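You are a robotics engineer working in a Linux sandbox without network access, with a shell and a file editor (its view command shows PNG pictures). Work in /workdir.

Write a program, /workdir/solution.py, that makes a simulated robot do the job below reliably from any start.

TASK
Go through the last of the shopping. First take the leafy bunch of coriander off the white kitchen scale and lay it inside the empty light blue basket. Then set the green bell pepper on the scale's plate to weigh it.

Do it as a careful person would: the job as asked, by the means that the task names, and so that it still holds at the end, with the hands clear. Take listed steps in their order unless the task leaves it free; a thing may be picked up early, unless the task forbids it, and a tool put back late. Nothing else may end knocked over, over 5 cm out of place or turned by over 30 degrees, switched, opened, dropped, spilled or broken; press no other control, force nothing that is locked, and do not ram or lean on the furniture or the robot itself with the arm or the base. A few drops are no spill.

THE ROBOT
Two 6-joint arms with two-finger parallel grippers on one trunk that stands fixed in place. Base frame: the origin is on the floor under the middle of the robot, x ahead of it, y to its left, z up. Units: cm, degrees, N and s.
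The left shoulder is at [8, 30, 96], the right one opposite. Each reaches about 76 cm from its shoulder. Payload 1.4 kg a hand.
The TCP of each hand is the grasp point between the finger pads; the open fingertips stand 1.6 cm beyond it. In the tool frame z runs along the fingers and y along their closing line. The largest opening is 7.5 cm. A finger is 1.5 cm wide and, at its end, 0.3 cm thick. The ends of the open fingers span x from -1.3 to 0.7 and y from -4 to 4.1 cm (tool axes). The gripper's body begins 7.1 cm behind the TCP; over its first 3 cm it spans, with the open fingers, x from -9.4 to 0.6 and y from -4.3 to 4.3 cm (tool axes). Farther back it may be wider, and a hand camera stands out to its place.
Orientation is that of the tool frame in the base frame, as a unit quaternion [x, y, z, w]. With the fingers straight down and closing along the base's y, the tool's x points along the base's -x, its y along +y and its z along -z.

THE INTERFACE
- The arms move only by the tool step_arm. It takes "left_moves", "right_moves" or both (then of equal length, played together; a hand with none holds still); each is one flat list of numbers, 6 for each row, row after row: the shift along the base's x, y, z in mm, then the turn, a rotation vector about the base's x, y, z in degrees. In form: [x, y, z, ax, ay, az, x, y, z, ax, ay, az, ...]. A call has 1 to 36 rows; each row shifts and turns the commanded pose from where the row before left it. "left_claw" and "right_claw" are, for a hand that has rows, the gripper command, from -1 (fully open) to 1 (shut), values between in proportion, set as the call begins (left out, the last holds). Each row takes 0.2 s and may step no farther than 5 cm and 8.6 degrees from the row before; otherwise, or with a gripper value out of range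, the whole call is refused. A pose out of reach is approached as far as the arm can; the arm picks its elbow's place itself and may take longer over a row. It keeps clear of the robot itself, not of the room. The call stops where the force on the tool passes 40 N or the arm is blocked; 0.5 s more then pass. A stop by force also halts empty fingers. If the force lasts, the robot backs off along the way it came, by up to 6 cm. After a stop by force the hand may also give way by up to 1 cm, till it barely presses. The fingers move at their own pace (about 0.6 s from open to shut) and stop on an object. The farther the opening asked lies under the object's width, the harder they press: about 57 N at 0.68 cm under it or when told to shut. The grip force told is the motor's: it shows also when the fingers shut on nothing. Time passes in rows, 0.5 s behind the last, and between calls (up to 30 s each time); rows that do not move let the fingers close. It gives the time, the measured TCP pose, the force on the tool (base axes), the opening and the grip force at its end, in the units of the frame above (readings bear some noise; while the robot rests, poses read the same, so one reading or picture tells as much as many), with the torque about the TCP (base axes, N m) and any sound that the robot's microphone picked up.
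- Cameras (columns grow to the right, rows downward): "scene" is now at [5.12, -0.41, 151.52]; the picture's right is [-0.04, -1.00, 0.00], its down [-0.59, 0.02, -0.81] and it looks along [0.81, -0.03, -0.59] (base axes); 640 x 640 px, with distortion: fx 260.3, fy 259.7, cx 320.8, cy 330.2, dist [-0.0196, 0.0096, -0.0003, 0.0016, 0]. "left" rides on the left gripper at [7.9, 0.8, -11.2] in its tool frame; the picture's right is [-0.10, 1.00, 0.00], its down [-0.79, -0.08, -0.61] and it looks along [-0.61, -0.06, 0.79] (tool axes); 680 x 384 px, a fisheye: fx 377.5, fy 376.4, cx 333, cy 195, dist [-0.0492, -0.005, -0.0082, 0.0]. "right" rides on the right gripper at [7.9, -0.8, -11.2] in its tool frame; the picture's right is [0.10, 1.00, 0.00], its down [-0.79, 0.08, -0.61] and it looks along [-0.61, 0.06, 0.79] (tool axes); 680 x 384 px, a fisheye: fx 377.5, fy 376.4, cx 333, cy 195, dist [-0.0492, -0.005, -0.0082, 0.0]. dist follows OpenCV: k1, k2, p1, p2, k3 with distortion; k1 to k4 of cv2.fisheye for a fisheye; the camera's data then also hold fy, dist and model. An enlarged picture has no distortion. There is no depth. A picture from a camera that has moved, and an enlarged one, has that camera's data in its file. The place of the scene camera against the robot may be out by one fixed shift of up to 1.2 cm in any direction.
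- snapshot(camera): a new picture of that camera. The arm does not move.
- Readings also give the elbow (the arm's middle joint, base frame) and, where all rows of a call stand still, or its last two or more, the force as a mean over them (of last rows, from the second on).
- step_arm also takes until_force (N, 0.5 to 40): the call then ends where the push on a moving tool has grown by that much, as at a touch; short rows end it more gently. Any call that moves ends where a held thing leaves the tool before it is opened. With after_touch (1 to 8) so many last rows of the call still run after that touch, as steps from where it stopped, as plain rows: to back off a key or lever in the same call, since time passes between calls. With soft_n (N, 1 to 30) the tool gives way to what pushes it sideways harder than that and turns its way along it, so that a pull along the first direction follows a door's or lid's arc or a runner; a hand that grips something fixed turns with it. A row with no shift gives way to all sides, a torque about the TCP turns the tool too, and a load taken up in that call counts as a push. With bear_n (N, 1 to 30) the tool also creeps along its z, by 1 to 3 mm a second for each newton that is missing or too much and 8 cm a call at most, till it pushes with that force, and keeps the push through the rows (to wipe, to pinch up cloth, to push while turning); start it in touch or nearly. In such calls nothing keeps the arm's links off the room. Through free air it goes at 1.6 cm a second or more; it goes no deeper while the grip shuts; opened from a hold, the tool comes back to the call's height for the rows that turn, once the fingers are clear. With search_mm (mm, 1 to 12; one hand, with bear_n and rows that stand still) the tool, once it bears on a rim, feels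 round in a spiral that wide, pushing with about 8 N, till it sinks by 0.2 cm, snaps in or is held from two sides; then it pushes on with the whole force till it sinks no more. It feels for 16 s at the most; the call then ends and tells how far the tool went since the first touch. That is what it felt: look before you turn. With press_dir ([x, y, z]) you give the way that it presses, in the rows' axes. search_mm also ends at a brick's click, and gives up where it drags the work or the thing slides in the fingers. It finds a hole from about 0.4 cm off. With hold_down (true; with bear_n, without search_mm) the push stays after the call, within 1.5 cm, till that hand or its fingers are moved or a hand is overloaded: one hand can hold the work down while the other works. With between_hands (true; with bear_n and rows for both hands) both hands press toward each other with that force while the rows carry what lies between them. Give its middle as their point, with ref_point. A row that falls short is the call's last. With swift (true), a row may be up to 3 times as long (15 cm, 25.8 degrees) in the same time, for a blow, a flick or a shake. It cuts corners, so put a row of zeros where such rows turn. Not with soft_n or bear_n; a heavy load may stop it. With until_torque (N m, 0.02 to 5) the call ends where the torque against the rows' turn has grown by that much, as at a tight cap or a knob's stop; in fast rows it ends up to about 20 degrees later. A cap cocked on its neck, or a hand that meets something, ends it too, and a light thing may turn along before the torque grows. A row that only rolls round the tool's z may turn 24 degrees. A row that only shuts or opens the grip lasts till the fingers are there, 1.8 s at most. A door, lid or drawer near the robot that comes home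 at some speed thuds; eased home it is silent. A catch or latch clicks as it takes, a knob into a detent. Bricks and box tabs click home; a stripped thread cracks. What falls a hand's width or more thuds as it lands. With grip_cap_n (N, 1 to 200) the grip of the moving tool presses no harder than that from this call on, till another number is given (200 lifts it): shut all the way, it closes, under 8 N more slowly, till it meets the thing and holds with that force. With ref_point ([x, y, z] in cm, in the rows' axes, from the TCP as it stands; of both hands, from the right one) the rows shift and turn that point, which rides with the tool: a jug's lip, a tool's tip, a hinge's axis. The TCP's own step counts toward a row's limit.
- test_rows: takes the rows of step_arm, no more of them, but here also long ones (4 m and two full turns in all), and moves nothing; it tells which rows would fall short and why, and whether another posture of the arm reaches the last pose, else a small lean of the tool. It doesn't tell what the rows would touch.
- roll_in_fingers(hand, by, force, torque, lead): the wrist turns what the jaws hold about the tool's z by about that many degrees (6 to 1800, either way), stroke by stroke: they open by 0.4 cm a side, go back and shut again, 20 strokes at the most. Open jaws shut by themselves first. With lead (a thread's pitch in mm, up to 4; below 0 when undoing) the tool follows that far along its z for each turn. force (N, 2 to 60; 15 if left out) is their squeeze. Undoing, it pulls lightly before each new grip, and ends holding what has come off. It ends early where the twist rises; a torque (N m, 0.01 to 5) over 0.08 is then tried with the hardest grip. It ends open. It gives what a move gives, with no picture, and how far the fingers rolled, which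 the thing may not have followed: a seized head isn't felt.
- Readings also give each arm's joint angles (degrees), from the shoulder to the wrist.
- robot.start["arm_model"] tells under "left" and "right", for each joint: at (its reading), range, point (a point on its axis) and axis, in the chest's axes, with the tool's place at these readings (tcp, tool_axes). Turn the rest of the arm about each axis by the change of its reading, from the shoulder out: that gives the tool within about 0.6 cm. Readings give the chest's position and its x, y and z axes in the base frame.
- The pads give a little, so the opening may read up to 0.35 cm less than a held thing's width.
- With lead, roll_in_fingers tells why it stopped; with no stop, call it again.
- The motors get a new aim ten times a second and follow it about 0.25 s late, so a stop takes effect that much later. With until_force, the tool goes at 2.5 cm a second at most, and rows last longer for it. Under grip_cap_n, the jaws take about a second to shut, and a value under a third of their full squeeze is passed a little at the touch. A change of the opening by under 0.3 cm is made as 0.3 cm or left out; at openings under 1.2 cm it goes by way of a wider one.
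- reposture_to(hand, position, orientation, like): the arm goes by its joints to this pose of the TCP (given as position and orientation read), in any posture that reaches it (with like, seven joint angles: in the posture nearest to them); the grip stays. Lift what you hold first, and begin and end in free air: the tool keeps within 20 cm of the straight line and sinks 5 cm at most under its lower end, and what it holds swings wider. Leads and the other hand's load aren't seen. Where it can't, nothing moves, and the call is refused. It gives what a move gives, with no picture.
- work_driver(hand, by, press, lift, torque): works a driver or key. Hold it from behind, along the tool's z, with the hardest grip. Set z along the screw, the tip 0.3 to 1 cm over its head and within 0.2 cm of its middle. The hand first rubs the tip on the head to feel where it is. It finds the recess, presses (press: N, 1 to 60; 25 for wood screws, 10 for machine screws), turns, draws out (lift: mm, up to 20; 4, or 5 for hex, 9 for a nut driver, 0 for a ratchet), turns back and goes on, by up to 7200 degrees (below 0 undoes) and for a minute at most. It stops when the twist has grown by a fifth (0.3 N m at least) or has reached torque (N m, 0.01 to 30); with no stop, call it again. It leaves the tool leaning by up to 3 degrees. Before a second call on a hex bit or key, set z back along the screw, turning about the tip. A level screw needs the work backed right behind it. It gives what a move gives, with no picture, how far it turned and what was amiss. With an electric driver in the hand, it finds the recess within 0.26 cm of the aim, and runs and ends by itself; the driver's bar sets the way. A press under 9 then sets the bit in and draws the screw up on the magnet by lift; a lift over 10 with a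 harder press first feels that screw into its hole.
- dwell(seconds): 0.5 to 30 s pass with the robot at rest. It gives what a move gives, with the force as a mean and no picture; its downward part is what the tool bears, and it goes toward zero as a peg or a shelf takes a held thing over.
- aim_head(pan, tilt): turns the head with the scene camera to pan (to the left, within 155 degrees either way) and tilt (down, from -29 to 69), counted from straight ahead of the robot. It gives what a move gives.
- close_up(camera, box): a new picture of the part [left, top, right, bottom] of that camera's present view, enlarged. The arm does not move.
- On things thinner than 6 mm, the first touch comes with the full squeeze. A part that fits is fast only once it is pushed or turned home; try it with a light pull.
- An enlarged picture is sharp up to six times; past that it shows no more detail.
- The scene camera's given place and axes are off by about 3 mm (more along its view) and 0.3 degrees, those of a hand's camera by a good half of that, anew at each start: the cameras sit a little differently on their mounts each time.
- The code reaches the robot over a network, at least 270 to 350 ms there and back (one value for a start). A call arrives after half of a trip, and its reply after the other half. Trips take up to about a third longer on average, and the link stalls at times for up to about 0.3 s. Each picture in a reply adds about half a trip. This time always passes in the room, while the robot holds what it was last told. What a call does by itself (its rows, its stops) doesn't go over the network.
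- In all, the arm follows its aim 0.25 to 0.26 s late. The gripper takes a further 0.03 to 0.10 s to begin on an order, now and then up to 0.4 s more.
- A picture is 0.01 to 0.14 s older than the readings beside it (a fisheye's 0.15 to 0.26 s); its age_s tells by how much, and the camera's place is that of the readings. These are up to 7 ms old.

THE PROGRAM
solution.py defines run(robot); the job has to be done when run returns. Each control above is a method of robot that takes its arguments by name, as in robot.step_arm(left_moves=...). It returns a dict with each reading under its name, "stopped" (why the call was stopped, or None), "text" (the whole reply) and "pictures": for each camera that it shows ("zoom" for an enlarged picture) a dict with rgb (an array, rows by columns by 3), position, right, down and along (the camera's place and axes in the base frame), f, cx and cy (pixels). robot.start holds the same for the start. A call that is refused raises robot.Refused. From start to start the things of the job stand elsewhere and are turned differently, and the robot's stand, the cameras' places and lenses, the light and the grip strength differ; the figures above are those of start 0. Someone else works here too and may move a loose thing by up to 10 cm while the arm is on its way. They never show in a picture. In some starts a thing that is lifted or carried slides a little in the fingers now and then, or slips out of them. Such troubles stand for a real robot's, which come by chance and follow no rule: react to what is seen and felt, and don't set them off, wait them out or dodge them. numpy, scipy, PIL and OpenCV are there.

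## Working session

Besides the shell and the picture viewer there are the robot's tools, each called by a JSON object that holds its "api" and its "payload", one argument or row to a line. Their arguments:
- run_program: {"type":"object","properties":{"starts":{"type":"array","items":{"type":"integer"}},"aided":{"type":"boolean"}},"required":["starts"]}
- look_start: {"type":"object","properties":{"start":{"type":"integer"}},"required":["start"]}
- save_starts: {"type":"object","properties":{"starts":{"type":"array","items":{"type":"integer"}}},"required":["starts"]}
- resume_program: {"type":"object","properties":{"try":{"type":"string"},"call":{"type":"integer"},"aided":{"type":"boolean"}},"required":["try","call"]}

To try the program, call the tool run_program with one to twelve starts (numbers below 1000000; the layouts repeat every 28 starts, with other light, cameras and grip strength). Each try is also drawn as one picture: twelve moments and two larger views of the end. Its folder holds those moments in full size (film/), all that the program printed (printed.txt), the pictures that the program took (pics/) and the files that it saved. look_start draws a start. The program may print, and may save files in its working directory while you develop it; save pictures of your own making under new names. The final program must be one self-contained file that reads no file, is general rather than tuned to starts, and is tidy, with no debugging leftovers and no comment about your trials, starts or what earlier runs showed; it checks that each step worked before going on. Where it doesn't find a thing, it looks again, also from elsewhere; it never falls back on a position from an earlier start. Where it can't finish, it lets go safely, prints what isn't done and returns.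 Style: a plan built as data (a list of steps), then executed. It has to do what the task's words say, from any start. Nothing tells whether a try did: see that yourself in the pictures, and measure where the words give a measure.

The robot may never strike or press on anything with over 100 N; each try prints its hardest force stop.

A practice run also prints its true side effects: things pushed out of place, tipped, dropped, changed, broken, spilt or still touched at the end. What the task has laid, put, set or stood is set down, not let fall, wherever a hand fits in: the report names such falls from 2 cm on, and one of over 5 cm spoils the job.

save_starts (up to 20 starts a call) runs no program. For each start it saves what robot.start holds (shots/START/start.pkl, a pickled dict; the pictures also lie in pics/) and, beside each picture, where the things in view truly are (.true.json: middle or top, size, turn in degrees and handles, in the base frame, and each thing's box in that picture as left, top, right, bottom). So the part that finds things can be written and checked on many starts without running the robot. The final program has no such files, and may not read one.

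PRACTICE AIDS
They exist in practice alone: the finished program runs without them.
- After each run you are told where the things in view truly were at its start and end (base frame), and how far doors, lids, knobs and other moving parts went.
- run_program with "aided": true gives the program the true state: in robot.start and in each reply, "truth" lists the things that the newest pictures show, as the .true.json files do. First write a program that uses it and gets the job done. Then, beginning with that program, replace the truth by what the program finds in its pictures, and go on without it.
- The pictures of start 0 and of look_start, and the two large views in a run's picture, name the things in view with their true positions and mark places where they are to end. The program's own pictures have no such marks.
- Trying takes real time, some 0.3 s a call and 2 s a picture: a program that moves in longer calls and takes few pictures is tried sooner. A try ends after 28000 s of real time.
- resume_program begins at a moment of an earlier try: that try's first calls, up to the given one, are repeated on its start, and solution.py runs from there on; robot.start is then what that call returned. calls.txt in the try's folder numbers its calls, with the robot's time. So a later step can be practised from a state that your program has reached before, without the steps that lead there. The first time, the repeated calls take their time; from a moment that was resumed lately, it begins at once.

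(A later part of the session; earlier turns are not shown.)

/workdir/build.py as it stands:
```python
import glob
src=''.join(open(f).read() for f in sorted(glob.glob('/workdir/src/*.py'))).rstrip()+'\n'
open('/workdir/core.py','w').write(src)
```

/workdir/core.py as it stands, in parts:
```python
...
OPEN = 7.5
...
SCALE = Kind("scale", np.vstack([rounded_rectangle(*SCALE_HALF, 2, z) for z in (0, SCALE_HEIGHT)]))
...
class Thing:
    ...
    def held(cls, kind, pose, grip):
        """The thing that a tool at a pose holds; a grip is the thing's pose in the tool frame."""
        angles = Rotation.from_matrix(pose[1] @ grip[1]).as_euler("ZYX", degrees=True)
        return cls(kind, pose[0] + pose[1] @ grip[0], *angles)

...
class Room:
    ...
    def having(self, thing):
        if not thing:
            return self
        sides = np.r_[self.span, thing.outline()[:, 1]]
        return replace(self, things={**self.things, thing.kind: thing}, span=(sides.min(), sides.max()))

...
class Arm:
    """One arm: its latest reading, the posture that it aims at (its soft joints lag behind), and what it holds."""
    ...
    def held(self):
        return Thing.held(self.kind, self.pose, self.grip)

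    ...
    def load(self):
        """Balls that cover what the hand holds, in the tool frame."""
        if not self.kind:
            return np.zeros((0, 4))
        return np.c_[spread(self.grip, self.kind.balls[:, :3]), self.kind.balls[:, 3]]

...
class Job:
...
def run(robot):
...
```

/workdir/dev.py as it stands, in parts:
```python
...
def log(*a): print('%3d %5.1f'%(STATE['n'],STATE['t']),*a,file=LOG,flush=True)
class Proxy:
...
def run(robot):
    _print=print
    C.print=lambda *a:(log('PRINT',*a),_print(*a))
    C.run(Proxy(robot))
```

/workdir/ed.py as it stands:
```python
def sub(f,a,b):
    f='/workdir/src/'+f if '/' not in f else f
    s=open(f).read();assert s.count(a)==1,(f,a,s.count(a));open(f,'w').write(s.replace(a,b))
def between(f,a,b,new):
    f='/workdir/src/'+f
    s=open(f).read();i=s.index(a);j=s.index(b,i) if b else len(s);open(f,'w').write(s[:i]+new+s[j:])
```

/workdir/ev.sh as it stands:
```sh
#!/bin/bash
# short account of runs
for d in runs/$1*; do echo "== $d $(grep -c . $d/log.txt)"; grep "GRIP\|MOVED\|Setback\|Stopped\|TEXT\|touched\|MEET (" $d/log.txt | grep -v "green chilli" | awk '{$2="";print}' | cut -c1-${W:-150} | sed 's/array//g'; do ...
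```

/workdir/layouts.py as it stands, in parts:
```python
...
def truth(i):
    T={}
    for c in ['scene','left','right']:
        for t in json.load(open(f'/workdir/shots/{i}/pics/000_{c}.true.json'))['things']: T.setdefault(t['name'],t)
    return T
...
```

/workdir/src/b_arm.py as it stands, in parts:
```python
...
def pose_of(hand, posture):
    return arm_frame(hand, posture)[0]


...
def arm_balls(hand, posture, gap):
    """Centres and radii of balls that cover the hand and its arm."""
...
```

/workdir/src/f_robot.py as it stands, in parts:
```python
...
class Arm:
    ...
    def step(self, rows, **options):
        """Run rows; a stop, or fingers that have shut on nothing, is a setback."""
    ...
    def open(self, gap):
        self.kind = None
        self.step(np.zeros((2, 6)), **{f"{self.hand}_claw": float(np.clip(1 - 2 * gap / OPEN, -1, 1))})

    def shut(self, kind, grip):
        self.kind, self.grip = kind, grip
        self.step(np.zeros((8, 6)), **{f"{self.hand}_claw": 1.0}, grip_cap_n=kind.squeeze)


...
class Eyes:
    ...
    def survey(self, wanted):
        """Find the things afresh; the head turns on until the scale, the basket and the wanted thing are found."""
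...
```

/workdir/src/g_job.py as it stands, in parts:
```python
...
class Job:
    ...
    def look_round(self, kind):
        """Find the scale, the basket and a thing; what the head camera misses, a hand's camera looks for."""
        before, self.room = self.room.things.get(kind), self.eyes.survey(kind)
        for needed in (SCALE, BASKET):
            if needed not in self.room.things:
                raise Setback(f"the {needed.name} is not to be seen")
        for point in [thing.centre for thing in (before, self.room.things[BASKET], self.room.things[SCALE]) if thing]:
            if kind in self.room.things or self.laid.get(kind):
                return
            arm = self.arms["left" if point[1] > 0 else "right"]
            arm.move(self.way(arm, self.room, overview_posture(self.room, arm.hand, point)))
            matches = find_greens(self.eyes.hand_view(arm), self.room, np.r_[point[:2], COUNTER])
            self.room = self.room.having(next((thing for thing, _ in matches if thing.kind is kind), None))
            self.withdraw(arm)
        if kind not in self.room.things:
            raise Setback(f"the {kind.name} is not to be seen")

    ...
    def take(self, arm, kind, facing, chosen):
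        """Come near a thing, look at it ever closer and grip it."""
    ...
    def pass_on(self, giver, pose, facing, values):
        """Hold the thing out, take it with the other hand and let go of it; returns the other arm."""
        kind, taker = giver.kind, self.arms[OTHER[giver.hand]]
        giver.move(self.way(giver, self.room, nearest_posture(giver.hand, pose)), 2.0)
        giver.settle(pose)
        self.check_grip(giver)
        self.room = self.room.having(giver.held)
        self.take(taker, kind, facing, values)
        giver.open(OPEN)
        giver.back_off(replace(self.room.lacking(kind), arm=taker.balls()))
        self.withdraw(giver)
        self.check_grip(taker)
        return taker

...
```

{"api": "run_program", "payload": {
  "starts": [2800,2829,2859,2888,2919,2948,2979,3010,3039,3068],
  "aided": true
}}

```text
start 2800: the program ran to its end; ended at 230 s after 101 calls; force stops 0; side effects: none; picture: runs/014_start2800/film.png
truly, at the start (base frame, cm): coriander bunch middle [55.0, -1.6, 89.5], turned -90.0 degrees; green pepper middle [62.7, 29.2, 88.6], turned 37.0 degrees; kitchen scale pan top [54.8, -4.1, 87.8], turned -90.0 degrees; kitchen scale tare button middle [44.4, -9.6, 87.9], slid to -0.0 (shut 0.0, open 0.2); right basket handle middle [55.9, -30.2, 98.6], turned to -0.0 degrees (shut 0.0, open 100.0); top left unit drawer middle [58.8, 43.5, 73.5], slid to 0.0 (shut 0.0, open 47.5); blue basket middle [56.1, -40.6, 92.5], turned 91.0 degrees; kitchen scale middle [53.0, -4.1, 86.9], turned -90.0 degrees; left basket handle middle [56.3, -51.0, 98.6], turned to -0.0 degrees (shut 0.0, open 100.0); second left unit drawer middle [58.8, 43.5, 60.1], slid to 0.0 (shut 0.0, open 47.5); measuring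 jug middle [53.0, 72.0, 93.2], turned 110.0 degrees; right middle cupboard door middle [38.9, -46.3, 48.5], turned to 0.0 degrees (shut 0.0, open 108.0); green bean middle [72.7, -41.7, 94.5], turned -103.0 degrees
truly, at the end (base frame, cm): coriander bunch middle [58.3, -41.6, 88.2], turned 87.0 degrees; blue basket top [55.9, -40.7, 86.4], turned 91.0 degrees; green pepper middle [56.1, -4.5, 90.4], turned -46.0 degrees; kitchen scale pan top [54.8, -4.1, 87.8], turned -90.0 degrees; left basket handle middle [56.2, -51.1, 98.6], turned to -0.0 degrees (shut 0.0, open 100.0); blue basket middle [55.9, -40.7, 92.5], turned 91.0 degrees; right basket handle middle [55.7, -30.3, 98.6], turned to -0.0 degrees (shut 0.0, open 100.0)
truly, parts that move: kitchen scale tare button slides from 0 (shut) to 2 (open) mm: -0 at the start, -0 to -0 on the way, -0 at the end; right basket handle turns from 0 (shut) to 100 (open) degrees: -0 at the start, -0 to -0 on the way, -0 at the end; top left unit drawer slides from 0 (shut) to 475 (open) mm: 0 at the start, 0 to 0 on the way, 0 at the end; left basket handle turns from 0 (shut) to 100 (open) degrees: -0 at the start, -0 to -0 on the way, -0 at the end; second left unit drawer slides from 0 (shut) to 475 (open) mm: 0 at the start, 0 to 0 on the way, 0 at the end; right middle cupboard door turns from 0 (shut) to 108 (open) degrees: 0 at the start, 0 to 0 on the way, 0 at the end; freezer box lid turns from 0 (shut) to 105 (open) degrees: -0 at the start, -0 to -0 on the way, -0 at the end; ceramic hot plate heat dial turns from 210 (shut) to 0 (open) degrees: 210 at the start, 210 to 210 on the way, 210 at the end
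Done: raise the hands out of the head camera's way.
Done: lay the coriander in the basket.
Done: set the pepper on the scale's plate.

start 2829: the program ran to its end; ended at 273 s after 118 calls; force stops 0; side effects: none; picture: runs/014_start2829/film.png
truly, at the start (base frame, cm): coriander bunch middle [60.0, 2.0, 89.5], turned -90.0 degrees; green pepper middle [76.6, 17.4, 88.6], turned -87.0 degrees; kitchen scale pan top [59.8, -0.5, 87.8], turned -90.0 degrees; right basket handle middle [59.3, -29.1, 98.6], turned to -0.0 degrees (shut 0.0, open 100.0); blue basket middle [59.3, -39.5, 92.5], turned 90.0 degrees; kitchen scale tare button middle [49.4, -6.0, 87.9], slid to -0.0 (shut 0.0, open 0.2); top left unit drawer middle [63.8, 43.5, 73.5], slid to 0.0 (shut 0.0, open 47.5); kitchen scale middle [58.0, -0.5, 86.9], turned -90.0 degrees; left basket handle middle [59.3, -49.9, 98.6], turned to -0.0 degrees (shut 0.0, open 100.0); second left unit drawer middle [63.8, 43.5, 60.1], slid to 0.0 (shut 0.0, open 47.5)
truly, at the end (base frame, cm): coriander bunch middle [62.6, -41.1, 88.2], turned 89.0 degrees; blue basket top [58.9, -39.9, 86.4], turned 90.0 degrees; green pepper middle [60.2, -1.9, 90.4], turned -72.0 degrees; kitchen scale pan top [59.8, -0.5, 87.8], turned -90.0 degrees; left basket handle middle [58.8, -50.3, 98.6], turned to -0.0 degrees (shut 0.0, open 100.0); blue basket middle [58.9, -39.9, 92.5], turned 90.0 degrees
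truly, parts that move: right basket handle turns from 0 (shut) to 100 (open) degrees: -0 at the start, -0 to -0 on the way, -0 at the end; kitchen scale tare button slides from 0 (shut) to 2 (open) mm: -0 at the start, -0 to -0 on the way, -0 at the end; top left unit drawer slides from 0 (shut) to 475 (open) mm: 0 at the start, 0 to 0 on the way, 0 at the end; left basket handle turns from 0 (shut) to 100 (open) degrees: -0 at the start, -0 to -0 on the way, -0 at the end; second left unit drawer slides from 0 (shut) to 475 (open) mm: 0 at the start, 0 to 0 on the way, 0 at the end
Done: raise the hands out of the head camera's way.
Done: lay the coriander in the basket.
Done: set the pepper on the scale's plate.

start 2859: the program ran to its end; ended at 200 s after 99 calls; force stops 0; side effects: none; picture: runs/014_start2859/film.png
truly, at the start (base frame, cm): coriander bunch middle [50.0, -10.4, 89.5], turned -90.0 degrees; green pepper middle [43.6, 12.8, 88.6], turned 135.0 degrees; kitchen scale pan top [49.8, -12.9, 87.8], turned -90.0 degrees; kitchen scale tare button middle [39.4, -18.4, 87.9], slid to -0.0 (shut 0.0, open 0.2); kitchen scale middle [48.0, -12.9, 86.9], turned -90.0 degrees; top left unit drawer middle [53.8, 38.5, 73.5], slid to 0.0 (shut 0.0, open 47.5); left basket handle middle [34.8, -50.2, 98.6], turned to -0.0 degrees (shut 0.0, open 100.0); blue basket middle [45.0, -52.1, 92.5], turned -11.0 degrees; right basket handle middle [55.2, -54.0, 98.6], turned to -0.0 degrees (shut 0.0, open 100.0); second left unit drawer middle [53.8, 38.5, 60.1], slid to 0.0 (shut 0.0, open 47.5); green bean middle [67.7, -46.7, 94.5], turned -103.0 degrees; green bean middle [73.2, -39.7, 93.3], turned -158.0 degrees; green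 bean middle [72.3, -42.9, 93.7], turned -132.0 degrees; green bean middle [69.7, -50.2, 93.9], turned -37.0 degrees; green bean middle [73.1, -42.9, 93.9], turned -137.0 degrees; green bean middle [72.0, -45.5, 94.3], turned -146.0 degrees
truly, at the end (base frame, cm): coriander bunch middle [45.5, -53.9, 88.1], turned 171.0 degrees; blue basket top [45.0, -52.1, 86.4], turned -11.0 degrees; green pepper middle [49.7, -13.0, 90.4], turned 113.0 degrees; kitchen scale pan top [49.8, -12.9, 87.8], turned -90.0 degrees; left basket handle middle [34.8, -50.2, 98.6], turned to -0.0 degrees (shut 0.0, open 100.0); blue basket middle [45.0, -52.1, 92.5], turned -11.0 degrees; measuring jug middle [48.0, 67.0, 93.2], turned 110.0 degrees; right basket handle middle [55.2, -54.0, 98.6], turned to -0.0 degrees (shut 0.0, open 100.0)
truly, parts that move: kitchen scale tare button slides from 0 (shut) to 2 (open) mm: -0 at the start, -0 to -0 on the way, -0 at the end; top left unit drawer slides from 0 (shut) to 475 (open) mm: 0 at the start, 0 to 0 on the way, 0 at the end; left basket handle turns from 0 (shut) to 100 (open) degrees: -0 at the start, -0 to -0 on the way, -0 at the end; right basket handle turns from 0 (shut) to 100 (open) degrees: -0 at the start, -0 to -0 on the way, -0 at the end; second left unit drawer slides from 0 (shut) to 475 (open) mm: 0 at the start, 0 to 0 on the way, 0 at the end
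Done: raise the hands out of the head camera's way.
Done: lay the coriander in the basket.
Done: set the pepper on the scale's plate.

start 2888: the program ran to its end; ended at 225 s after 110 calls; force stops 0; side effects: none; picture: runs/014_start2888/film.png
truly, at the start (base frame, cm): coriander bunch middle [55.0, -7.1, 89.5], turned -90.0 degrees; green pepper middle [58.4, 16.9, 88.6], turned 33.0 degrees; kitchen scale pan top [54.8, -9.6, 87.8], turned -90.0 degrees; kitchen scale tare button middle [44.4, -15.1, 87.9], slid to -0.0 (shut 0.0, open 0.2); blue basket middle [51.1, -41.8, 92.5], turned 68.0 degrees; top left unit drawer middle [58.8, 33.5, 73.5], slid to 0.0 (shut 0.0, open 47.5); right basket handle middle [55.0, -32.2, 98.6], turned to -0.0 degrees (shut 0.0, open 100.0); left basket handle middle [47.2, -51.4, 98.6], turned to -0.0 degrees (shut 0.0, open 100.0); kitchen scale middle [53.0, -9.6, 86.9], turned -90.0 degrees; second left unit drawer middle [58.8, 33.5, 60.1], slid to 0.0 (shut 0.0, open 47.5); measuring jug middle [53.0, 62.0, 93.2], turned 110.0 degrees; left middle cupboard door middle [38.9, -16.7, 48.5], turned to 0.0 degrees (shut 0.0, open 108.0); freezer box lid middle [76.7, 54.0, 92.7], turned to -0.0 degrees (shut 0.0, open 105.0); freezer box middle [77.0, 54.0, 88.1], turned -87.0 degrees
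truly, at the end (base frame, cm): coriander bunch middle [52.2, -41.9, 88.1], turned -112.0 degrees; green pepper middle [56.1, -10.0, 90.4], turned -29.0 degrees; kitchen scale pan top [54.8, -9.6, 87.8], turned -90.0 degrees; left basket handle middle [47.2, -51.4, 98.6], turned to -0.0 degrees (shut 0.0, open 100.0); blue basket middle [51.1, -41.8, 92.5], turned 68.0 degrees; right basket handle middle [55.0, -32.2, 98.6], turned to -0.0 degrees (shut 0.0, open 100.0)
truly, parts that move: kitchen scale tare button slides from 0 (shut) to 2 (open) mm: -0 at the start, -0 to -0 on the way, -0 at the end; top left unit drawer slides from 0 (shut) to 475 (open) mm: 0 at the start, 0 to 0 on the way, 0 at the end; right basket handle turns from 0 (shut) to 100 (open) degrees: -0 at the start, -0 to -0 on the way, -0 at the end; left basket handle turns from 0 (shut) to 100 (open) degrees: -0 at the start, -0 to -0 on the way, -0 at the end; second left unit drawer slides from 0 (shut) to 475 (open) mm: 0 at the start, 0 to 0 on the way, 0 at the end; left middle cupboard door turns from 0 (shut) to 108 (open) degrees: 0 at the start, 0 to 0 on the way, 0 at the end; freezer box lid turns from 0 (shut) to 105 (open) degrees: -0 at the start, -0 to -0 on the way, -0 at the end; ceramic hot plate heat dial turns from 210 (shut) to 0 (open) degrees: 210 at the start, 210 to 210 on the way, 210 at the end
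Done: raise the hands out of the head camera's way.
Done: lay the coriander in the basket.
Done: set the pepper on the scale's plate.

start 2919: the program ran to its end; ended at 210 s after 100 calls; force stops 0; side effects: none; picture: runs/014_start2919/film.png
truly, at the start (base frame, cm): coriander bunch middle [44.1, 5.5, 89.5], turned -90.0 degrees; blue basket top [44.5, -28.6, 86.4], turned -172.0 degrees; green pepper middle [61.3, 18.8, 88.6], turned -18.0 degrees; kitchen scale pan top [43.9, 3.0, 87.8], turned -90.0 degrees; blue basket middle [44.5, -28.6, 92.5], turned -172.0 degrees; green bean middle [67.7, -44.7, 93.5], turned -107.0 degrees; green bean middle [68.2, -47.7, 93.3], turned -99.0 degrees; green bean middle [67.7, -46.7, 94.5], turned -103.0 degrees; left basket handle middle [54.8, -27.2, 98.6], turned to -0.0 degrees (shut 0.0, open 100.0); right basket handle middle [34.2, -30.0, 98.6], turned to -0.0 degrees (shut 0.0, open 100.0); top left unit drawer middle [53.8, 38.5, 73.5], slid to 0.0 (shut 0.0, open 47.5); green bean middle [69.7, -50.2, 93.9], turned -37.0 degrees; green bean middle [72.0, -42.4, 91.9], turned -132.0 degrees; green bean middle [70.6, -51.8, 93.8], turned -115.0 degrees; green bean middle [72.0, -45.5, 94.3], turned -146.0 degrees; green bean middle [72.6, -45.5, 94.9], turned -38.0 degrees
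truly, at the end (base frame, cm): coriander bunch middle [45.0, -27.6, 88.1], turned -148.0 degrees; blue basket top [45.1, -29.0, 86.4], turned -172.0 degrees; green pepper middle [44.9, 3.0, 90.4], turned -42.0 degrees; kitchen scale pan top [43.9, 3.0, 87.8], turned -90.0 degrees; right basket handle middle [34.8, -30.3, 98.6], turned to -0.0 degrees (shut 0.0, open 100.0); blue basket middle [45.1, -29.0, 92.5], turned -172.0 degrees
truly, parts that move: left basket handle turns from 0 (shut) to 100 (open) degrees: -0 at the start, -0 to -0 on the way, -0 at the end; right basket handle turns from 0 (shut) to 100 (open) degrees: -0 at the start, -0 to -0 on the way, -0 at the end; top left unit drawer slides from 0 (shut) to 475 (open) mm: 0 at the start, 0 to 0 on the way, 0 at the end; kitchen scale tare button slides from 0 (shut) to 2 (open) mm: -0 at the start, -0 to -0 on the way, -0 at the end; left middle cupboard door turns from 0 (shut) to 108 (open) degrees: 0 at the start, 0 to 0 on the way, 0 at the end; second left unit drawer slides from 0 (shut) to 475 (open) mm: 0 at the start, 0 to 0 on the way, 0 at the end; freezer box lid turns from 0 (shut) to 105 (open) degrees: -0 at the start, -0 to -0 on the way, -0 at the end; ceramic hot plate heat dial turns from 210 (shut) to 0 (open) degrees: 210 at the start, 210 to 210 on the way, 210 at the end
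Done: raise the hands out of the head camera's way.
Done: lay the coriander in the basket.
Done: set the pepper on the scale's plate.

start 2948: the program ran to its end; ended at 275 s after 119 calls; force stops 0; side effects: none; picture: runs/014_start2948/film.png
truly, at the start (base frame, cm): coriander bunch middle [55.0, 9.1, 89.5], turned -90.0 degrees; green pepper middle [66.6, 34.9, 88.6], turned 7.0 degrees; kitchen scale pan top [54.8, 6.6, 87.8], turned -90.0 degrees; blue basket middle [52.5, -29.1, 92.5], turned 83.0 degrees; left basket handle middle [51.3, -39.4, 98.6], turned to -0.0 degrees (shut 0.0, open 100.0); top left unit drawer middle [58.8, 38.5, 73.5], slid to 0.0 (shut 0.0, open 47.5); kitchen scale middle [53.0, 6.6, 86.9], turned -90.0 degrees; right basket handle middle [53.7, -18.8, 98.6], turned to -0.0 degrees (shut 0.0, open 100.0); kitchen scale tare button middle [44.4, 1.1, 87.9], slid to -0.0 (shut 0.0, open 0.2); second left unit drawer middle [58.8, 38.5, 60.1], slid to 0.0 (shut 0.0, open 47.5); measuring jug middle [53.0, 67.0, 93.2], turned 110.0 degrees; mortar middle [53.7, -37.5, 53.9], turned -90.0 degrees; green bean middle [72.7, -44.7, 93.5], turned -107.0 degrees; left middle cupboard door middle [38.9, -11.7, 48.5], turned to 0.0 degrees (shut 0.0, open 108.0)
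truly, at the end (base frame, cm): coriander bunch middle [54.0, -28.9, 88.4], turned -94.0 degrees; blue basket top [52.9, -29.0, 86.4], turned 82.0 degrees; green pepper middle [54.5, 6.1, 90.4], turned -42.0 degrees; kitchen scale pan top [54.8, 6.6, 87.8], turned -90.0 degrees; left basket handle middle [51.6, -39.3, 98.6], turned to -0.0 degrees (shut 0.0, open 100.0); blue basket middle [52.9, -29.0, 92.5], turned 82.0 degrees
truly, parts that move: left basket handle turns from 0 (shut) to 100 (open) degrees: -0 at the start, -0 to -0 on the way, -0 at the end; top left unit drawer slides from 0 (shut) to 475 (open) mm: 0 at the start, 0 to 0 on the way, 0 at the end; right basket handle turns from 0 (shut) to 100 (open) degrees: -0 at the start, -0 to -0 on the way, -0 at the end; kitchen scale tare button slides from 0 (shut) to 2 (open) mm: -0 at the start, -0 to -0 on the way, -0 at the end; second left unit drawer slides from 0 (shut) to 475 (open) mm: 0 at the start, 0 to 0 on the way, 0 at the end; left middle cupboard door turns from 0 (shut) to 108 (open) degrees: 0 at the start, 0 to 0 on the way, 0 at the end; freezer box lid turns from 0 (shut) to 105 (open) degrees: -0 at the start, -0 to -0 on the way, -0 at the end; ceramic hot plate heat dial turns from 210 (shut) to 0 (open) degrees: 210 at the start, 210 to 210 on the way, 210 at the end
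Done: raise the hands out of the head camera's way.
Done: lay the coriander in the basket.
Done: set the pepper on the scale's plate.

start 2979: the program ran to its end; ended at 214 s after 95 calls; force stops 1, the hardest at 40 N; side effects: none; picture: runs/014_start2979/film.png
truly, at the start (base frame, cm): coriander bunch middle [53.3, 5.5, 89.5], turned -90.0 degrees; blue basket top [47.2, -34.0, 86.4], turned -87.0 degrees; green pepper middle [55.1, 21.6, 88.6], turned 140.0 degrees; kitchen scale pan top [53.1, 3.0, 87.8], turned -90.0 degrees; right basket handle middle [47.7, -44.4, 98.6], turned to -0.0 degrees (shut 0.0, open 100.0); blue basket middle [47.2, -34.0, 92.5], turned -87.0 degrees; left basket handle middle [46.7, -23.6, 98.6], turned to -0.0 degrees (shut 0.0, open 100.0); kitchen scale middle [51.3, 3.0, 86.9], turned -90.0 degrees; kitchen scale tare button middle [42.7, -2.5, 87.9], slid to -0.0 (shut 0.0, open 0.2); top left unit drawer middle [53.8, 38.5, 73.5], slid to 0.0 (shut 0.0, open 47.5); measuring jug middle [48.0, 67.0, 93.2], turned 110.0 degrees; green bean middle [67.7, -46.7, 94.5], turned -103.0 degrees; green bean middle [67.7, -44.7, 93.5], turned -107.0 degrees
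truly, at the end (base frame, cm): coriander bunch middle [48.3, -35.4, 88.1], turned 109.0 degrees; blue basket top [47.3, -34.1, 86.4], turned -87.0 degrees; green pepper middle [53.3, 3.8, 90.4], turned 62.0 degrees; kitchen scale pan top [53.1, 3.0, 87.8], turned -90.0 degrees; right basket handle middle [47.8, -44.5, 98.6], turned to -0.0 degrees (shut 0.0, open 100.0); measuring jug middle [48.0, 67.0, 93.2], turned 110.0 degrees; blue basket middle [47.3, -34.1, 92.5], turned -87.0 degrees; left basket handle middle [46.8, -23.7, 98.6], turned to -0.0 degrees (shut 0.0, open 100.0)
truly, parts that move: right basket handle turns from 0 (shut) to 100 (open) degrees: -0 at the start, -0 to -0 on the way, -0 at the end; left basket handle turns from 0 (shut) to 100 (open) degrees: -0 at the start, -0 to -0 on the way, -0 at the end; kitchen scale tare button slides from 0 (shut) to 2 (open) mm: -0 at the start, -0 to -0 on the way, -0 at the end; top left unit drawer slides from 0 (shut) to 475 (open) mm: 0 at the start, 0 to 0 on the way, 0 at the end; second left unit drawer slides from 0 (shut) to 475 (open) mm: 0 at the start, 0 to 0 on the way, 0 at the end; freezer box lid turns from 0 (shut) to 105 (open) degrees: -0 at the start, -0 to -0 on the way, -0 at the end; ceramic hot plate heat dial turns from 210 (shut) to 0 (open) degrees: 210 at the start, 210 to 210 on the way, 210 at the end
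Done: raise the hands out of the head camera's way.
Setback: the right arm stopped (stopped in row 1 (right hand): the force on the tool passed its limit at 40 N (the readings are from after the stop); the commanded pose is now the measured one).
Done: lay the coriander in the basket.
Done: set the pepper on the scale's plate.

start 3010: the program ran to its end; ended at 210 s after 100 calls; force stops 0; side effects: none; picture: runs/014_start3010/film.png
truly, at the start (base frame, cm): coriander bunch middle [50.0, -6.7, 89.5], turned -90.0 degrees; green pepper middle [63.9, 20.7, 88.6], turned -57.0 degrees; kitchen scale pan top [49.8, -9.2, 87.8], turned -90.0 degrees; kitchen scale tare button middle [39.4, -14.7, 87.9], slid to -0.0 (shut 0.0, open 0.2); right basket handle middle [46.0, -36.0, 98.6], turned to -0.0 degrees (shut 0.0, open 100.0); kitchen scale middle [48.0, -9.2, 86.9], turned -90.0 degrees; top left unit drawer middle [53.8, 43.5, 73.5], slid to 0.0 (shut 0.0, open 47.5); blue basket middle [47.3, -46.3, 92.5], turned 97.0 degrees; second left unit drawer middle [53.8, 43.5, 60.1], slid to 0.0 (shut 0.0, open 47.5); left basket handle middle [48.6, -56.6, 98.6], turned to -0.0 degrees (shut 0.0, open 100.0); green bean middle [67.7, -39.7, 93.5], turned -107.0 degrees; green bean middle [67.7, -41.7, 94.5], turned -103.0 degrees; green bean middle [68.2, -42.7, 93.3], turned -99.0 degrees; measuring jug middle [48.0, 72.0, 93.2], turned 110.0 degrees; green bean middle [72.0, -37.4, 91.9], turned -132.0 degrees; left middle cupboard door middle [33.9, -6.7, 48.5], turned to 0.0 degrees (shut 0.0, open 108.0)
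truly, at the end (base frame, cm): coriander bunch middle [50.0, -46.8, 88.1], turned 99.0 degrees; blue basket top [47.3, -46.3, 86.4], turned 97.0 degrees; green pepper middle [50.1, -9.3, 90.4], turned -81.0 degrees; kitchen scale pan top [49.8, -9.2, 87.8], turned -90.0 degrees; left basket handle middle [48.6, -56.6, 98.6], turned to -0.0 degrees (shut 0.0, open 100.0); right basket handle middle [46.0, -36.0, 98.6], turned to -0.0 degrees (shut 0.0, open 100.0); blue basket middle [47.3, -46.3, 92.5], turned 97.0 degrees
truly, parts that move: kitchen scale tare button slides from 0 (shut) to 2 (open) mm: -0 at the start, -0 to -0 on the way, -0 at the end; right basket handle turns from 0 (shut) to 100 (open) degrees: -0 at the start, -0 to -0 on the way, -0 at the end; top left unit drawer slides from 0 (shut) to 475 (open) mm: 0 at the start, 0 to 0 on the way, 0 at the end; second left unit drawer slides from 0 (shut) to 475 (open) mm: 0 at the start, 0 to 0 on the way, 0 at the end; left basket handle turns from 0 (shut) to 100 (open) degrees: -0 at the start, -0 to -0 on the way, -0 at the end; left middle cupboard door turns from 0 (shut) to 108 (open) degrees: 0 at the start, 0 to 0 on the way, 0 at the end; freezer box lid turns from 0 (shut) to 105 (open) degrees: -0 at the start, -0 to -0 on the way, -0 at the end; ceramic hot plate heat dial turns from 210 (shut) to 0 (open) degrees: 210 at the start, 210 to 210 on the way, 210 at the end
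Done: raise the hands out of the head camera's way.
Done: lay the coriander in the basket.
Done: set the pepper on the scale's plate.

start 3039: the program ran to its end; ended at 234 s after 111 calls; force stops 0; side effects: none; picture: runs/014_start3039/film.png
truly, at the start (base frame, cm): coriander bunch middle [55.0, -5.9, 89.5], turned -90.0 degrees; green pepper middle [48.1, 17.9, 88.6], turned 35.0 degrees; kitchen scale pan top [54.8, -8.4, 87.8], turned -90.0 degrees; kitchen scale tare button middle [44.4, -13.9, 87.9], slid to -0.0 (shut 0.0, open 0.2); blue basket middle [49.5, -45.0, 92.5], turned 71.0 degrees; top left unit drawer middle [58.8, 33.5, 73.5], slid to 0.0 (shut 0.0, open 47.5); right basket handle middle [52.8, -35.2, 98.6], turned to -0.0 degrees (shut 0.0, open 100.0); kitchen scale middle [53.0, -8.4, 86.9], turned -90.0 degrees; left basket handle middle [46.2, -54.8, 98.6], turned to -0.0 degrees (shut 0.0, open 100.0); second left unit drawer middle [58.8, 33.5, 60.1], slid to 0.0 (shut 0.0, open 47.5); measuring jug middle [53.0, 62.0, 93.2], turned 110.0 degrees; left middle cupboard door middle [38.9, -16.7, 48.5], turned to 0.0 degrees (shut 0.0, open 108.0); freezer box lid middle [76.7, 54.0, 92.7], turned to -0.0 degrees (shut 0.0, open 105.0); freezer box middle [77.0, 54.0, 88.1], turned -87.0 degrees
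truly, at the end (base frame, cm): coriander bunch middle [50.4, -46.6, 88.1], turned 65.0 degrees; green pepper middle [56.9, -6.7, 90.4], turned -12.0 degrees; kitchen scale pan top [54.8, -8.4, 87.8], turned -90.0 degrees; left basket handle middle [46.2, -54.8, 98.6], turned to -0.0 degrees (shut 0.0, open 100.0); blue basket middle [49.5, -45.0, 92.5], turned 71.0 degrees; right basket handle middle [52.8, -35.2, 98.6], turned to -0.0 degrees (shut 0.0, open 100.0)
truly, parts that move: kitchen scale tare button slides from 0 (shut) to 2 (open) mm: -0 at the start, -0 to -0 on the way, -0 at the end; top left unit drawer slides from 0 (shut) to 475 (open) mm: 0 at the start, 0 to 0 on the way, 0 at the end; right basket handle turns from 0 (shut) to 100 (open) degrees: -0 at the start, -0 to -0 on the way, -0 at the end; left basket handle turns from 0 (shut) to 100 (open) degrees: -0 at the start, -0 to -0 on the way, -0 at the end; second left unit drawer slides from 0 (shut) to 475 (open) mm: 0 at the start, 0 to 0 on the way, 0 at the end; left middle cupboard door turns from 0 (shut) to 108 (open) degrees: 0 at the start, 0 to 0 on the way, 0 at the end; freezer box lid turns from 0 (shut) to 105 (open) degrees: -0 at the start, -0 to -0 on the way, -0 at the end
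Done: raise the hands out of the head camera's way.
Done: lay the coriander in the basket.
Done: set the pepper on the scale's plate.

start 3068: the program ran to its end; ended at 276 s after 142 calls; force stops 0; side effects: none; picture: runs/014_start3068/film.png
truly, at the start (base frame, cm): coriander bunch middle [50.0, -0.7, 89.5], turned -90.0 degrees; green pepper middle [59.3, 28.7, 88.6], turned -178.0 degrees; kitchen scale pan top [49.8, -3.2, 87.8], turned -90.0 degrees; kitchen scale tare button middle [39.4, -8.7, 87.9], slid to -0.0 (shut 0.0, open 0.2); kitchen scale middle [48.0, -3.2, 86.9], turned -90.0 degrees; blue basket middle [45.2, -37.8, 92.5], turned -7.0 degrees; top left unit drawer middle [53.8, 38.5, 73.5], slid to 0.0 (shut 0.0, open 47.5); right basket handle middle [55.5, -39.0, 98.6], turned to -0.0 degrees (shut 0.0, open 100.0); left basket handle middle [34.9, -36.5, 98.6], turned to -0.0 degrees (shut 0.0, open 100.0); green bean middle [67.7, -44.7, 93.5], turned -107.0 degrees; green bean middle [73.2, -39.7, 93.3], turned -158.0 degrees; green bean middle [72.0, -42.4, 91.9], turned -132.0 degrees; green bean middle [72.7, -41.4, 93.4], turned -138.0 degrees; second left unit drawer middle [53.8, 38.5, 60.1], slid to 0.0 (shut 0.0, open 47.5); green bean middle [72.3, -42.9, 93.7], turned -132.0 degrees; green bean middle [67.7, -46.7, 94.5], turned -103.0 degrees
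truly, at the end (base frame, cm): coriander bunch middle [45.5, -36.7, 88.1], turned -8.0 degrees; blue basket top [45.2, -37.8, 86.4], turned -7.0 degrees; green pepper middle [49.9, -2.8, 90.4], turned 122.0 degrees; kitchen scale pan top [49.8, -3.2, 87.8], turned -90.0 degrees; left basket handle middle [34.9, -36.5, 98.6], turned to -0.0 degrees (shut 0.0, open 100.0); blue basket middle [45.2, -37.8, 92.5], turned -7.0 degrees; right basket handle middle [55.5, -39.0, 98.6], turned to -0.0 degrees (shut 0.0, open 100.0)
truly, parts that move: kitchen scale tare button slides from 0 (shut) to 2 (open) mm: -0 at the start, -0 to -0 on the way, -0 at the end; top left unit drawer slides from 0 (shut) to 475 (open) mm: 0 at the start, 0 to 0 on the way, 0 at the end; right basket handle turns from 0 (shut) to 100 (open) degrees: -0 at the start, -0 to -0 on the way, -0 at the end; left basket handle turns from 0 (shut) to 100 (open) degrees: -0 at the start, -0 to -0 on the way, -0 at the end; second left unit drawer slides from 0 (shut) to 475 (open) mm: 0 at the start, 0 to 0 on the way, 0 at the end; freezer box lid turns from 0 (shut) to 105 (open) degrees: -0 at the start, -0 to -0 on the way, -0 at the end; ceramic hot plate heat dial turns from 210 (shut) to 0 (open) degrees: 210 at the start, 210 to 210 on the way, 210 at the end
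Done: raise the hands out of the head camera's way.
Done: lay the coriander in the basket.
Done: set the pepper on the scale's plate.
```

```bash
cd /workdir && grep -n "TEXT" runs/014_start2979/log.txt | cut -c1-60; awk '$1>=27 && $1<=46' runs/014_start2979/log.txt | grep -v "greens\|MEET None" | cut -c1-170; for r in 3068 2948 2829; do echo $r $(grep -c "SURVEY scale" runs/014_start$r/log.txt) $(grep "SURVEY scale" runs/014_start$r/log.txt | awk '{print $1}'); done
```

```text
30: 26  69.4 TEXT t: 69.4 | right joints allow a turn about 
 27  78.5     right 32  -> [ 56.21 -34.95 107.68] gap 3.67 F [9.8 3.  3.6] 
 28  78.5 held right coriander [ 52.12 -31.3  107.1 ] 137 p9 ERR [-0.28 -0.2   1.1 ] 2.2 zspan 8.2 misfit 0.23 along -5.5
 30  81.1 glance basket [ 47.82 -34.85  86.  ] 91 p0 ERR [ 0.62 -0.85  0.  ] -1.7 misfit 0.17
 32  83.4 LOAD coriander [ 51.82 -31.01 107.02] 135 p9 ERR [-0.58  0.19  1.02] -0.2 zspan 8.2 misfit 0.02 | read coriander [ 52.31 -31.1  107.14] 135 p9 ERR [-0.09  0.1  
 32  83.4 LAY 3.5 [ -0.24   0.06  -0.78 -14.13   0.5 ]
 32  83.4 way clearance 1.2 2s
 33  90.5     right 19  -> [ 49.79 -40.76  91.07] gap 3.67 F [0.4 0.6 1.8] 
 34  92.0     right 3  -> [ 49.7  -40.78  89.75] gap 3.67 F [-0.2  0.9  1.3] 
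 35  93.3     right 2  -> [ 50.   -40.79  89.63] gap 3.67 F [-4.1  0.1 -1.4] 
 35  93.3 settled [-0.11  0.03 -0.18] 0.5 deg [ -3.76  22.93 104.19  22.77 -39.99  56.31]
 36  96.5     right 12 {'bear_n': 2, 'press_dir': [0, 0, -1]} -> [ 50.43 -40.77  89.16] gap 3.67 F [0.7 1.6 3.1] 
 36  96.5 touched [ 50.43 -40.77  89.16]
 37  98.5     right 2 {'right_claw': -0.45866666666666656} -> [ 50.43 -40.71  89.21] gap 5.48 F [ 0.4 -0.5  1. ] 
 38 100.9     right 8  -> [ 48.93 -41.03  93.13] gap 5.48 F [-0.3  0.2 -3.4] 
 39 100.9 peer right coriander [ 48.02 -35.27  89.21] 110 p0 ERR [-0.28  0.13  1.11] 1.0 zspan 3.7 misfit 0.09  
 39 100.9 way clearance 0.9 4s
 40 107.8     right 17  -> [ 21.54 -53.32 112.7 ] gap 5.48 F [ 0.9  0.4 -3. ] 
3068 4 14 80 94 142
2948 4 12 72 80 119
2829 4 12 67 75 118
```

```bash
cd /workdir && awk '$1>=16 && $1<=27' runs/014_start2979/log.txt | grep -v "greens\|MEET None" | cut -c1-200; ls runs/014_start3068/ runs/014_start3068/pics | head -40 | tr '\n' ' '; awk '$1>=60 && $1<=80' runs/014_start3068/log.txt | grep greens | cut -c1-150
```

```text
 16  51.6 glance None misfit 0.22
 17  51.6 peer right coriander [53.48  6.48 89.64] 270 p-0 ERR [0.18 0.98 0.14] -0.3 zspan 3.7 misfit 0.26  
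 18  57.3     right 9  -> [52.21  9.35 95.94] gap 7.48 F [4.7 3.1 2. ] 
 19  57.3 peer right coriander [53.43  5.83 89.32] 269 p-0 ERR [ 0.13  0.33 -0.18] -0.6 zspan 3.7 misfit 0.25  
 20  60.2     right 5  -> [52.83  9.95 92.87] gap 7.48 F [-7.  -5.4 -1.6] 
 21  61.5     right 2  -> [52.82 10.13 92.72] gap 7.48 F [3.2 2.1 1.8] 
 22  62.8     right 2  -> [52.76 10.08 92.31] gap 7.48 F [ 0.1 -0.9  1.4] 
 22  62.8 settled [-0.01  0.01 -0.05] 0.2 deg [ 36.95  56.33  42.25  41.9   22.31 -35.92]
 23  62.8 peer right coriander [53.26  6.16 89.59] 270 p-0 ERR [-0.04  0.66  0.09] -0.3 zspan 3.7 misfit 0.23  
 24  66.0     right 5  -> [53.34 11.29 90.41] gap 7.48 F [8.7 5.3 3.1] 
 25  67.2     right 2  -> [53.18 11.41 90.04] gap 7.48 F [-5.8 -5.5 -0.3] 
 25  67.2 settled [-0.01 -0.01  0.16] 0.2 deg [ 37.74  59.69  41.46  38.47  22.04 -35.46]
 26  69.4 TEXT t: 69.4 | right joints allow a turn about the tool's z of: [150.0, -80.0] | stops so far: 1, the hardest at 40 N | stopped in row 1 (right hand): the force on the tool passed its limit 
 26  69.4     right 8 {'right_claw': 1.0, 'grip_cap_n': 25} -> [53.5  11.73 90.15] gap 3.74 F [8.7 6.1 2.9] stopped in row 1 (right hand): the force on the tool passed its limit at 40 N (the readings 
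 26  69.4 PRINT Setback: the right arm stopped (stopped in row 1 (right hand): the force on the tool passed its limit at 40 N (the readings are from after the stop); the commanded pose is now the meas
 26  69.4 LAY 3.0 [ -0.22  -0.05  -0.77 -16.15  -1.42]
 26  69.4 way clearance 1.1 1s
 27  78.5     right 32  -> [ 56.21 -34.95 107.68] gap 3.67 F [9.8 3.  3.6] 
runs/014_start3068/: calls.txt data.pkl film film.png log.txt pics printed.txt solution.py  runs/014_start3068/pics: 000_left.json 000_left.png 000_right.json 000_right.png 000_scene.json 000_scene.png 011_scene.json 011_scene.png 013_zoom.json 013_zoom.png 016_zoom.json 016_zoom.png 018_zoom.json 018_zoom.png 024_zoom.json 024_zoom.png 025_right.json 025_right.png 028_right.json 028_right.png 034_right.json 034_right.png 043_right.json 043_right.png 046_right.json 046_right.png 048_zoom.json 048_zoom.png 050_zoom.json  62 125.6 greens []
 64 129.6 greens []
 68 137.0 greens []
 70 140.4 greens []
 74 146.7 greens []
 76 150.1 greens []
 78 153.2 greens []
 80 156.5 greens []
```

```bash
cd /workdir && ls runs/014_start2979/film | tr '\n' ' '; python3 vw.py 014_start2979 19 23 28; grep "GRIP" runs/014_start2979/log.txt | head -1; python3 - <<'E'
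from vw import *
np.set_printoptions(precision=2,suppress=True)
q=[37.74,59.69,41.46,38.47,22.04,-35.46]
p=pose_of('right',q);print(p)
for g in (7.5,3.7):
    c,r=arm_balls('right',q,g);k=np.argsort(c[:,2]-r)[:8];print(g,k,np.c_[c[k],c[k,2]-r[k]])
E
```

```text
00_0s.png 01_13s.png 02_42s.png 03_57s.png 04_79s.png 05_91s.png 06_110s.png 07_122s.png 08_152s.png 09_174s.png 10_204s.png 11_214s.png  12  21.1 GRIP right 180 [-11.35 -44.26  -8.04  -5.62] 28s
(array([53.18, 11.41, 90.04]), array([[-0.05, -0.97,  0.25],
       [-0.72,  0.21,  0.66],
       [-0.69, -0.14, -0.71]]))
7.5 [0 4 2 1 3 5 8 6] [[49.67 12.94 88.35 88.1 ]
 [49.1  12.13 89.3  88.8 ]
 [49.73 13.73 89.11 88.86]
 [57.32 11.32 89.48 89.23]
 [57.37 12.11 90.24 89.99]
 [57.23 10.41 90.5  90.  ]
 [48.29 11.09 90.87 90.02]
 [49.21 13.64 90.76 90.26]]
3.7 [0 1 4 2 3 5 8 6] [[51.51 12.55 88.62 88.37]
 [55.48 11.71 89.21 88.96]
 [50.94 11.74 89.57 89.07]
 [51.57 13.34 89.38 89.13]
 [55.54 12.5  89.97 89.72]
 [55.39 10.8  90.23 89.73]
 [50.13 10.7  91.14 90.29]
 [51.05 13.25 91.03 90.53]]
```

View /workdir/view/a.png

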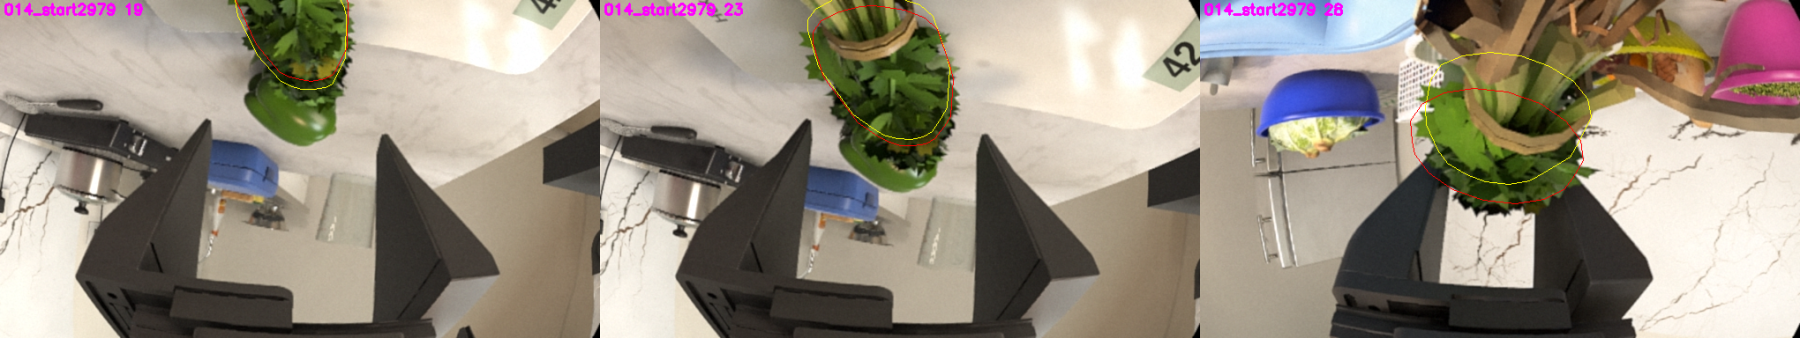

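```bash
cd /workdir && python3 - <<'E'
from ed import *
sub('f_robot.py','''        self.kind, self.grip = kind, grip
        self.step(np.zeros((8, 6)), **{f"{self.hand}_claw": 1.0}, grip_cap_n=kind.squeeze)
''','''        """Shut the fingers on a thing; the order is given twice, since a jolt on closing halts them."""
        order = {f"{self.hand}_claw": 1.0, "grip_cap_n": kind.squeeze}
        with suppress(Setback):
            self.step(np.zeros((6, 6)), **order)
        self.kind, self.grip = kind, grip
        self.step(np.zeros((4, 6)), **order)
''')
sub('g_job.py','''        self.take(taker, kind, facing, values)
''','''        try:
            self.take(taker, kind, facing, values)
        except Setback:
            taker.open(OPEN)
            raise
''')
sub('g_job.py',"self.eyes.survey(kind)","self.eyes.survey(SCALE if self.laid.get(kind) else kind)")
E
python3 build.py; for d in runs/01[234]*; do echo -n "${d#runs/}: "; grep " held " $d/log.txt | sed 's/.*held \(.\)[a-z]* \(.\)[a-z]* .* along \(.*\)/\1\2\3/; s/.*held \(.\).* None.*/\1None/' | tr '\n' ' '; echo; done
```

```text
012_start38: lc1.3 lc1.2 
012_start40: lc-4.4 lc-4.6 rc4.2 rc4.1 lp-1.3 lp-2.4 
012_start47: lc-5.6 lc-6.2 rc0.7 rc0.9 lp1.6 lp1.3 
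012_start69: lc-4.5 lc-4.5 rc4.3 rc4.3 lp-1.6 lp-2.1 
013_start45: lc3.3 lNone lp1.0 lp0.8 
013_start48: lc-4.0 lc-4.1 rc4.3 rc4.3 lp-0.4 lp-0.4 
013_start50: lc-4.9 lc-5.3 rc4.2 rc4.1 lp0.7 lp0.8 
013_start52: lc4.0 lc4.0 rc-4.3 rc-4.0 rc-4.4 lp1.1 lp1.1 
013_start53: lc-3.6 lc-4.1 rc4.2 rc4.2 lp-0.6 lp-0.6 
013_start54: rc-4.9 rc-5.1 lp-0.6 lp-0.4 
013_start55: rc-4.7 rc-4.7 lp0.5 lp0.5 
013_start66: lc0.3 lc0.5 lp-0.7 lp-0.7 
014_start2800: rc0.3 rc0.2 lp-0.3 lp-0.4 
014_start2829: lc-5.3 lc-5.3 rc1.0 rc1.1 lp-1.7 lp-1.8 
014_start2859: rc-0.3 rc-0.4 rp-0.1 rp-0.0 
014_start2888: rc1.4 rc1.5 lp-0.2 lp-0.3 
014_start2919: rc-1.6 rc-1.7 lp0.5 lp0.1 
014_start2948: lc-5.1 lNone rc0.9 rc1.0 lp-0.6 lp-0.7 
014_start2979: rc-5.5 lp0.1 lp0.1 
014_start3010: rc-0.2 rc-0.3 lp0.1 lp0.1 
014_start3039: rc0.9 rc0.7 lp-0.3 lp-0.4 
014_start3068: rc0.8 rc0.8 lp0.7 lp0.5 
```

```bash
cd /workdir && cat > faults.py <<'E'
"""practice only: self-made faults, chosen by layout through faults.json"""
import json,os,numpy as np
import core as C
from core import *
def install(robot,log):
    import layouts
    if not os.path.exists('/workdir/faults.json') or 'truth' not in robot.start: return
    T={t['name']:t for t in robot.start['truth']}
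    key=lambda T:np.r_[T['coriander bunch']['centre'][:2],T['green pepper']['centre'][:2]]
    L=min(layouts.IDS,key=lambda i:np.abs(key(layouts.truth(i))-key(T)).sum())
    F=json.load(open('/workdir/faults.json')).get(str(L),[]);log('FAULTS',L,F)
    move,pick=Arm.move,Job.pick_up
    def moving(s,postures,pace=3.0):
        for f in F:
            if f[0]=='drop' and s.kind and s.kind.name==f[1] and len(postures)>20:
                if len(f)>3 and f[3]>0: f[3]-=1;break
                F.remove(f);move(s,postures[:max(int(f[2]*len(postures)),2)],pace);log('FAULT drop at',s.held.centre)
                s.robot.step_arm(**{f'{s.hand}_moves':[0]*18,f'{s.hand}_claw':-1.0})
                s.step(np.zeros((6,6)),**{f'{s.hand}_claw':1.0});return
        move(s,postures,pace)
    def picking(s,kind,site):
        for f in list(F):
            if f[0]=='stale' and f[1]==kind.name:
                F.remove(f);k=next(k for k in s.room.things if k.name==f[2]);t=s.room.things[k]
                s.room=s.room.having(replace(t,centre=t.centre+[f[3],f[4],0],yaw=t.yaw+f[5]));log('FAULT stale',f)
        return pick(s,kind,site)
    Arm.move,Job.pick_up=moving,picking
E
python3 - <<'E'
s=open('/workdir/dev.py').read()
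s=s.replace("    C.run(Proxy(robot))","    import faults;faults.install(robot,log)\n    C.run(Proxy(robot))")
open('/workdir/dev.py','w').write(s)
import json
json.dump({
 "0":[["drop","coriander",0.3],["stale","pepper","pepper",6,-7,25]],
 "3":[["drop","coriander",0.97],["drop","pepper",0.5]],
 "4":[["stale","coriander","coriander",-3,8,20],["stale","pepper","scale",5,-8,20]],
 "14":[["stale","coriander","basket",6,-7,25],["drop","pepper",0.95]],
 "15":[["drop","coriander",0.6],["stale","pepper","pepper",3,3,0]],
 "13":[["drop","coriander",0.9,2]],
},open('/workdir/faults.json','w'))
E
sed -i 's/GRIP\\|MOVED/FAULT \\|GRIP\\|MOVED/; s/touched\\|//; s/TEXT\\|//' ev.sh; cat ev.sh
```

```text
#!/bin/bash
# short account of runs
for d in runs/$1*; do echo "== $d $(grep -c . $d/log.txt)"; grep "FAULT \|GRIP\|MOVED\|Setback\|Stopped\|MEET (" $d/log.txt | grep -v "green chilli" | awk '{$2="";print}' | cut -c1-${W:-150} | sed 's/array//g'; done
```

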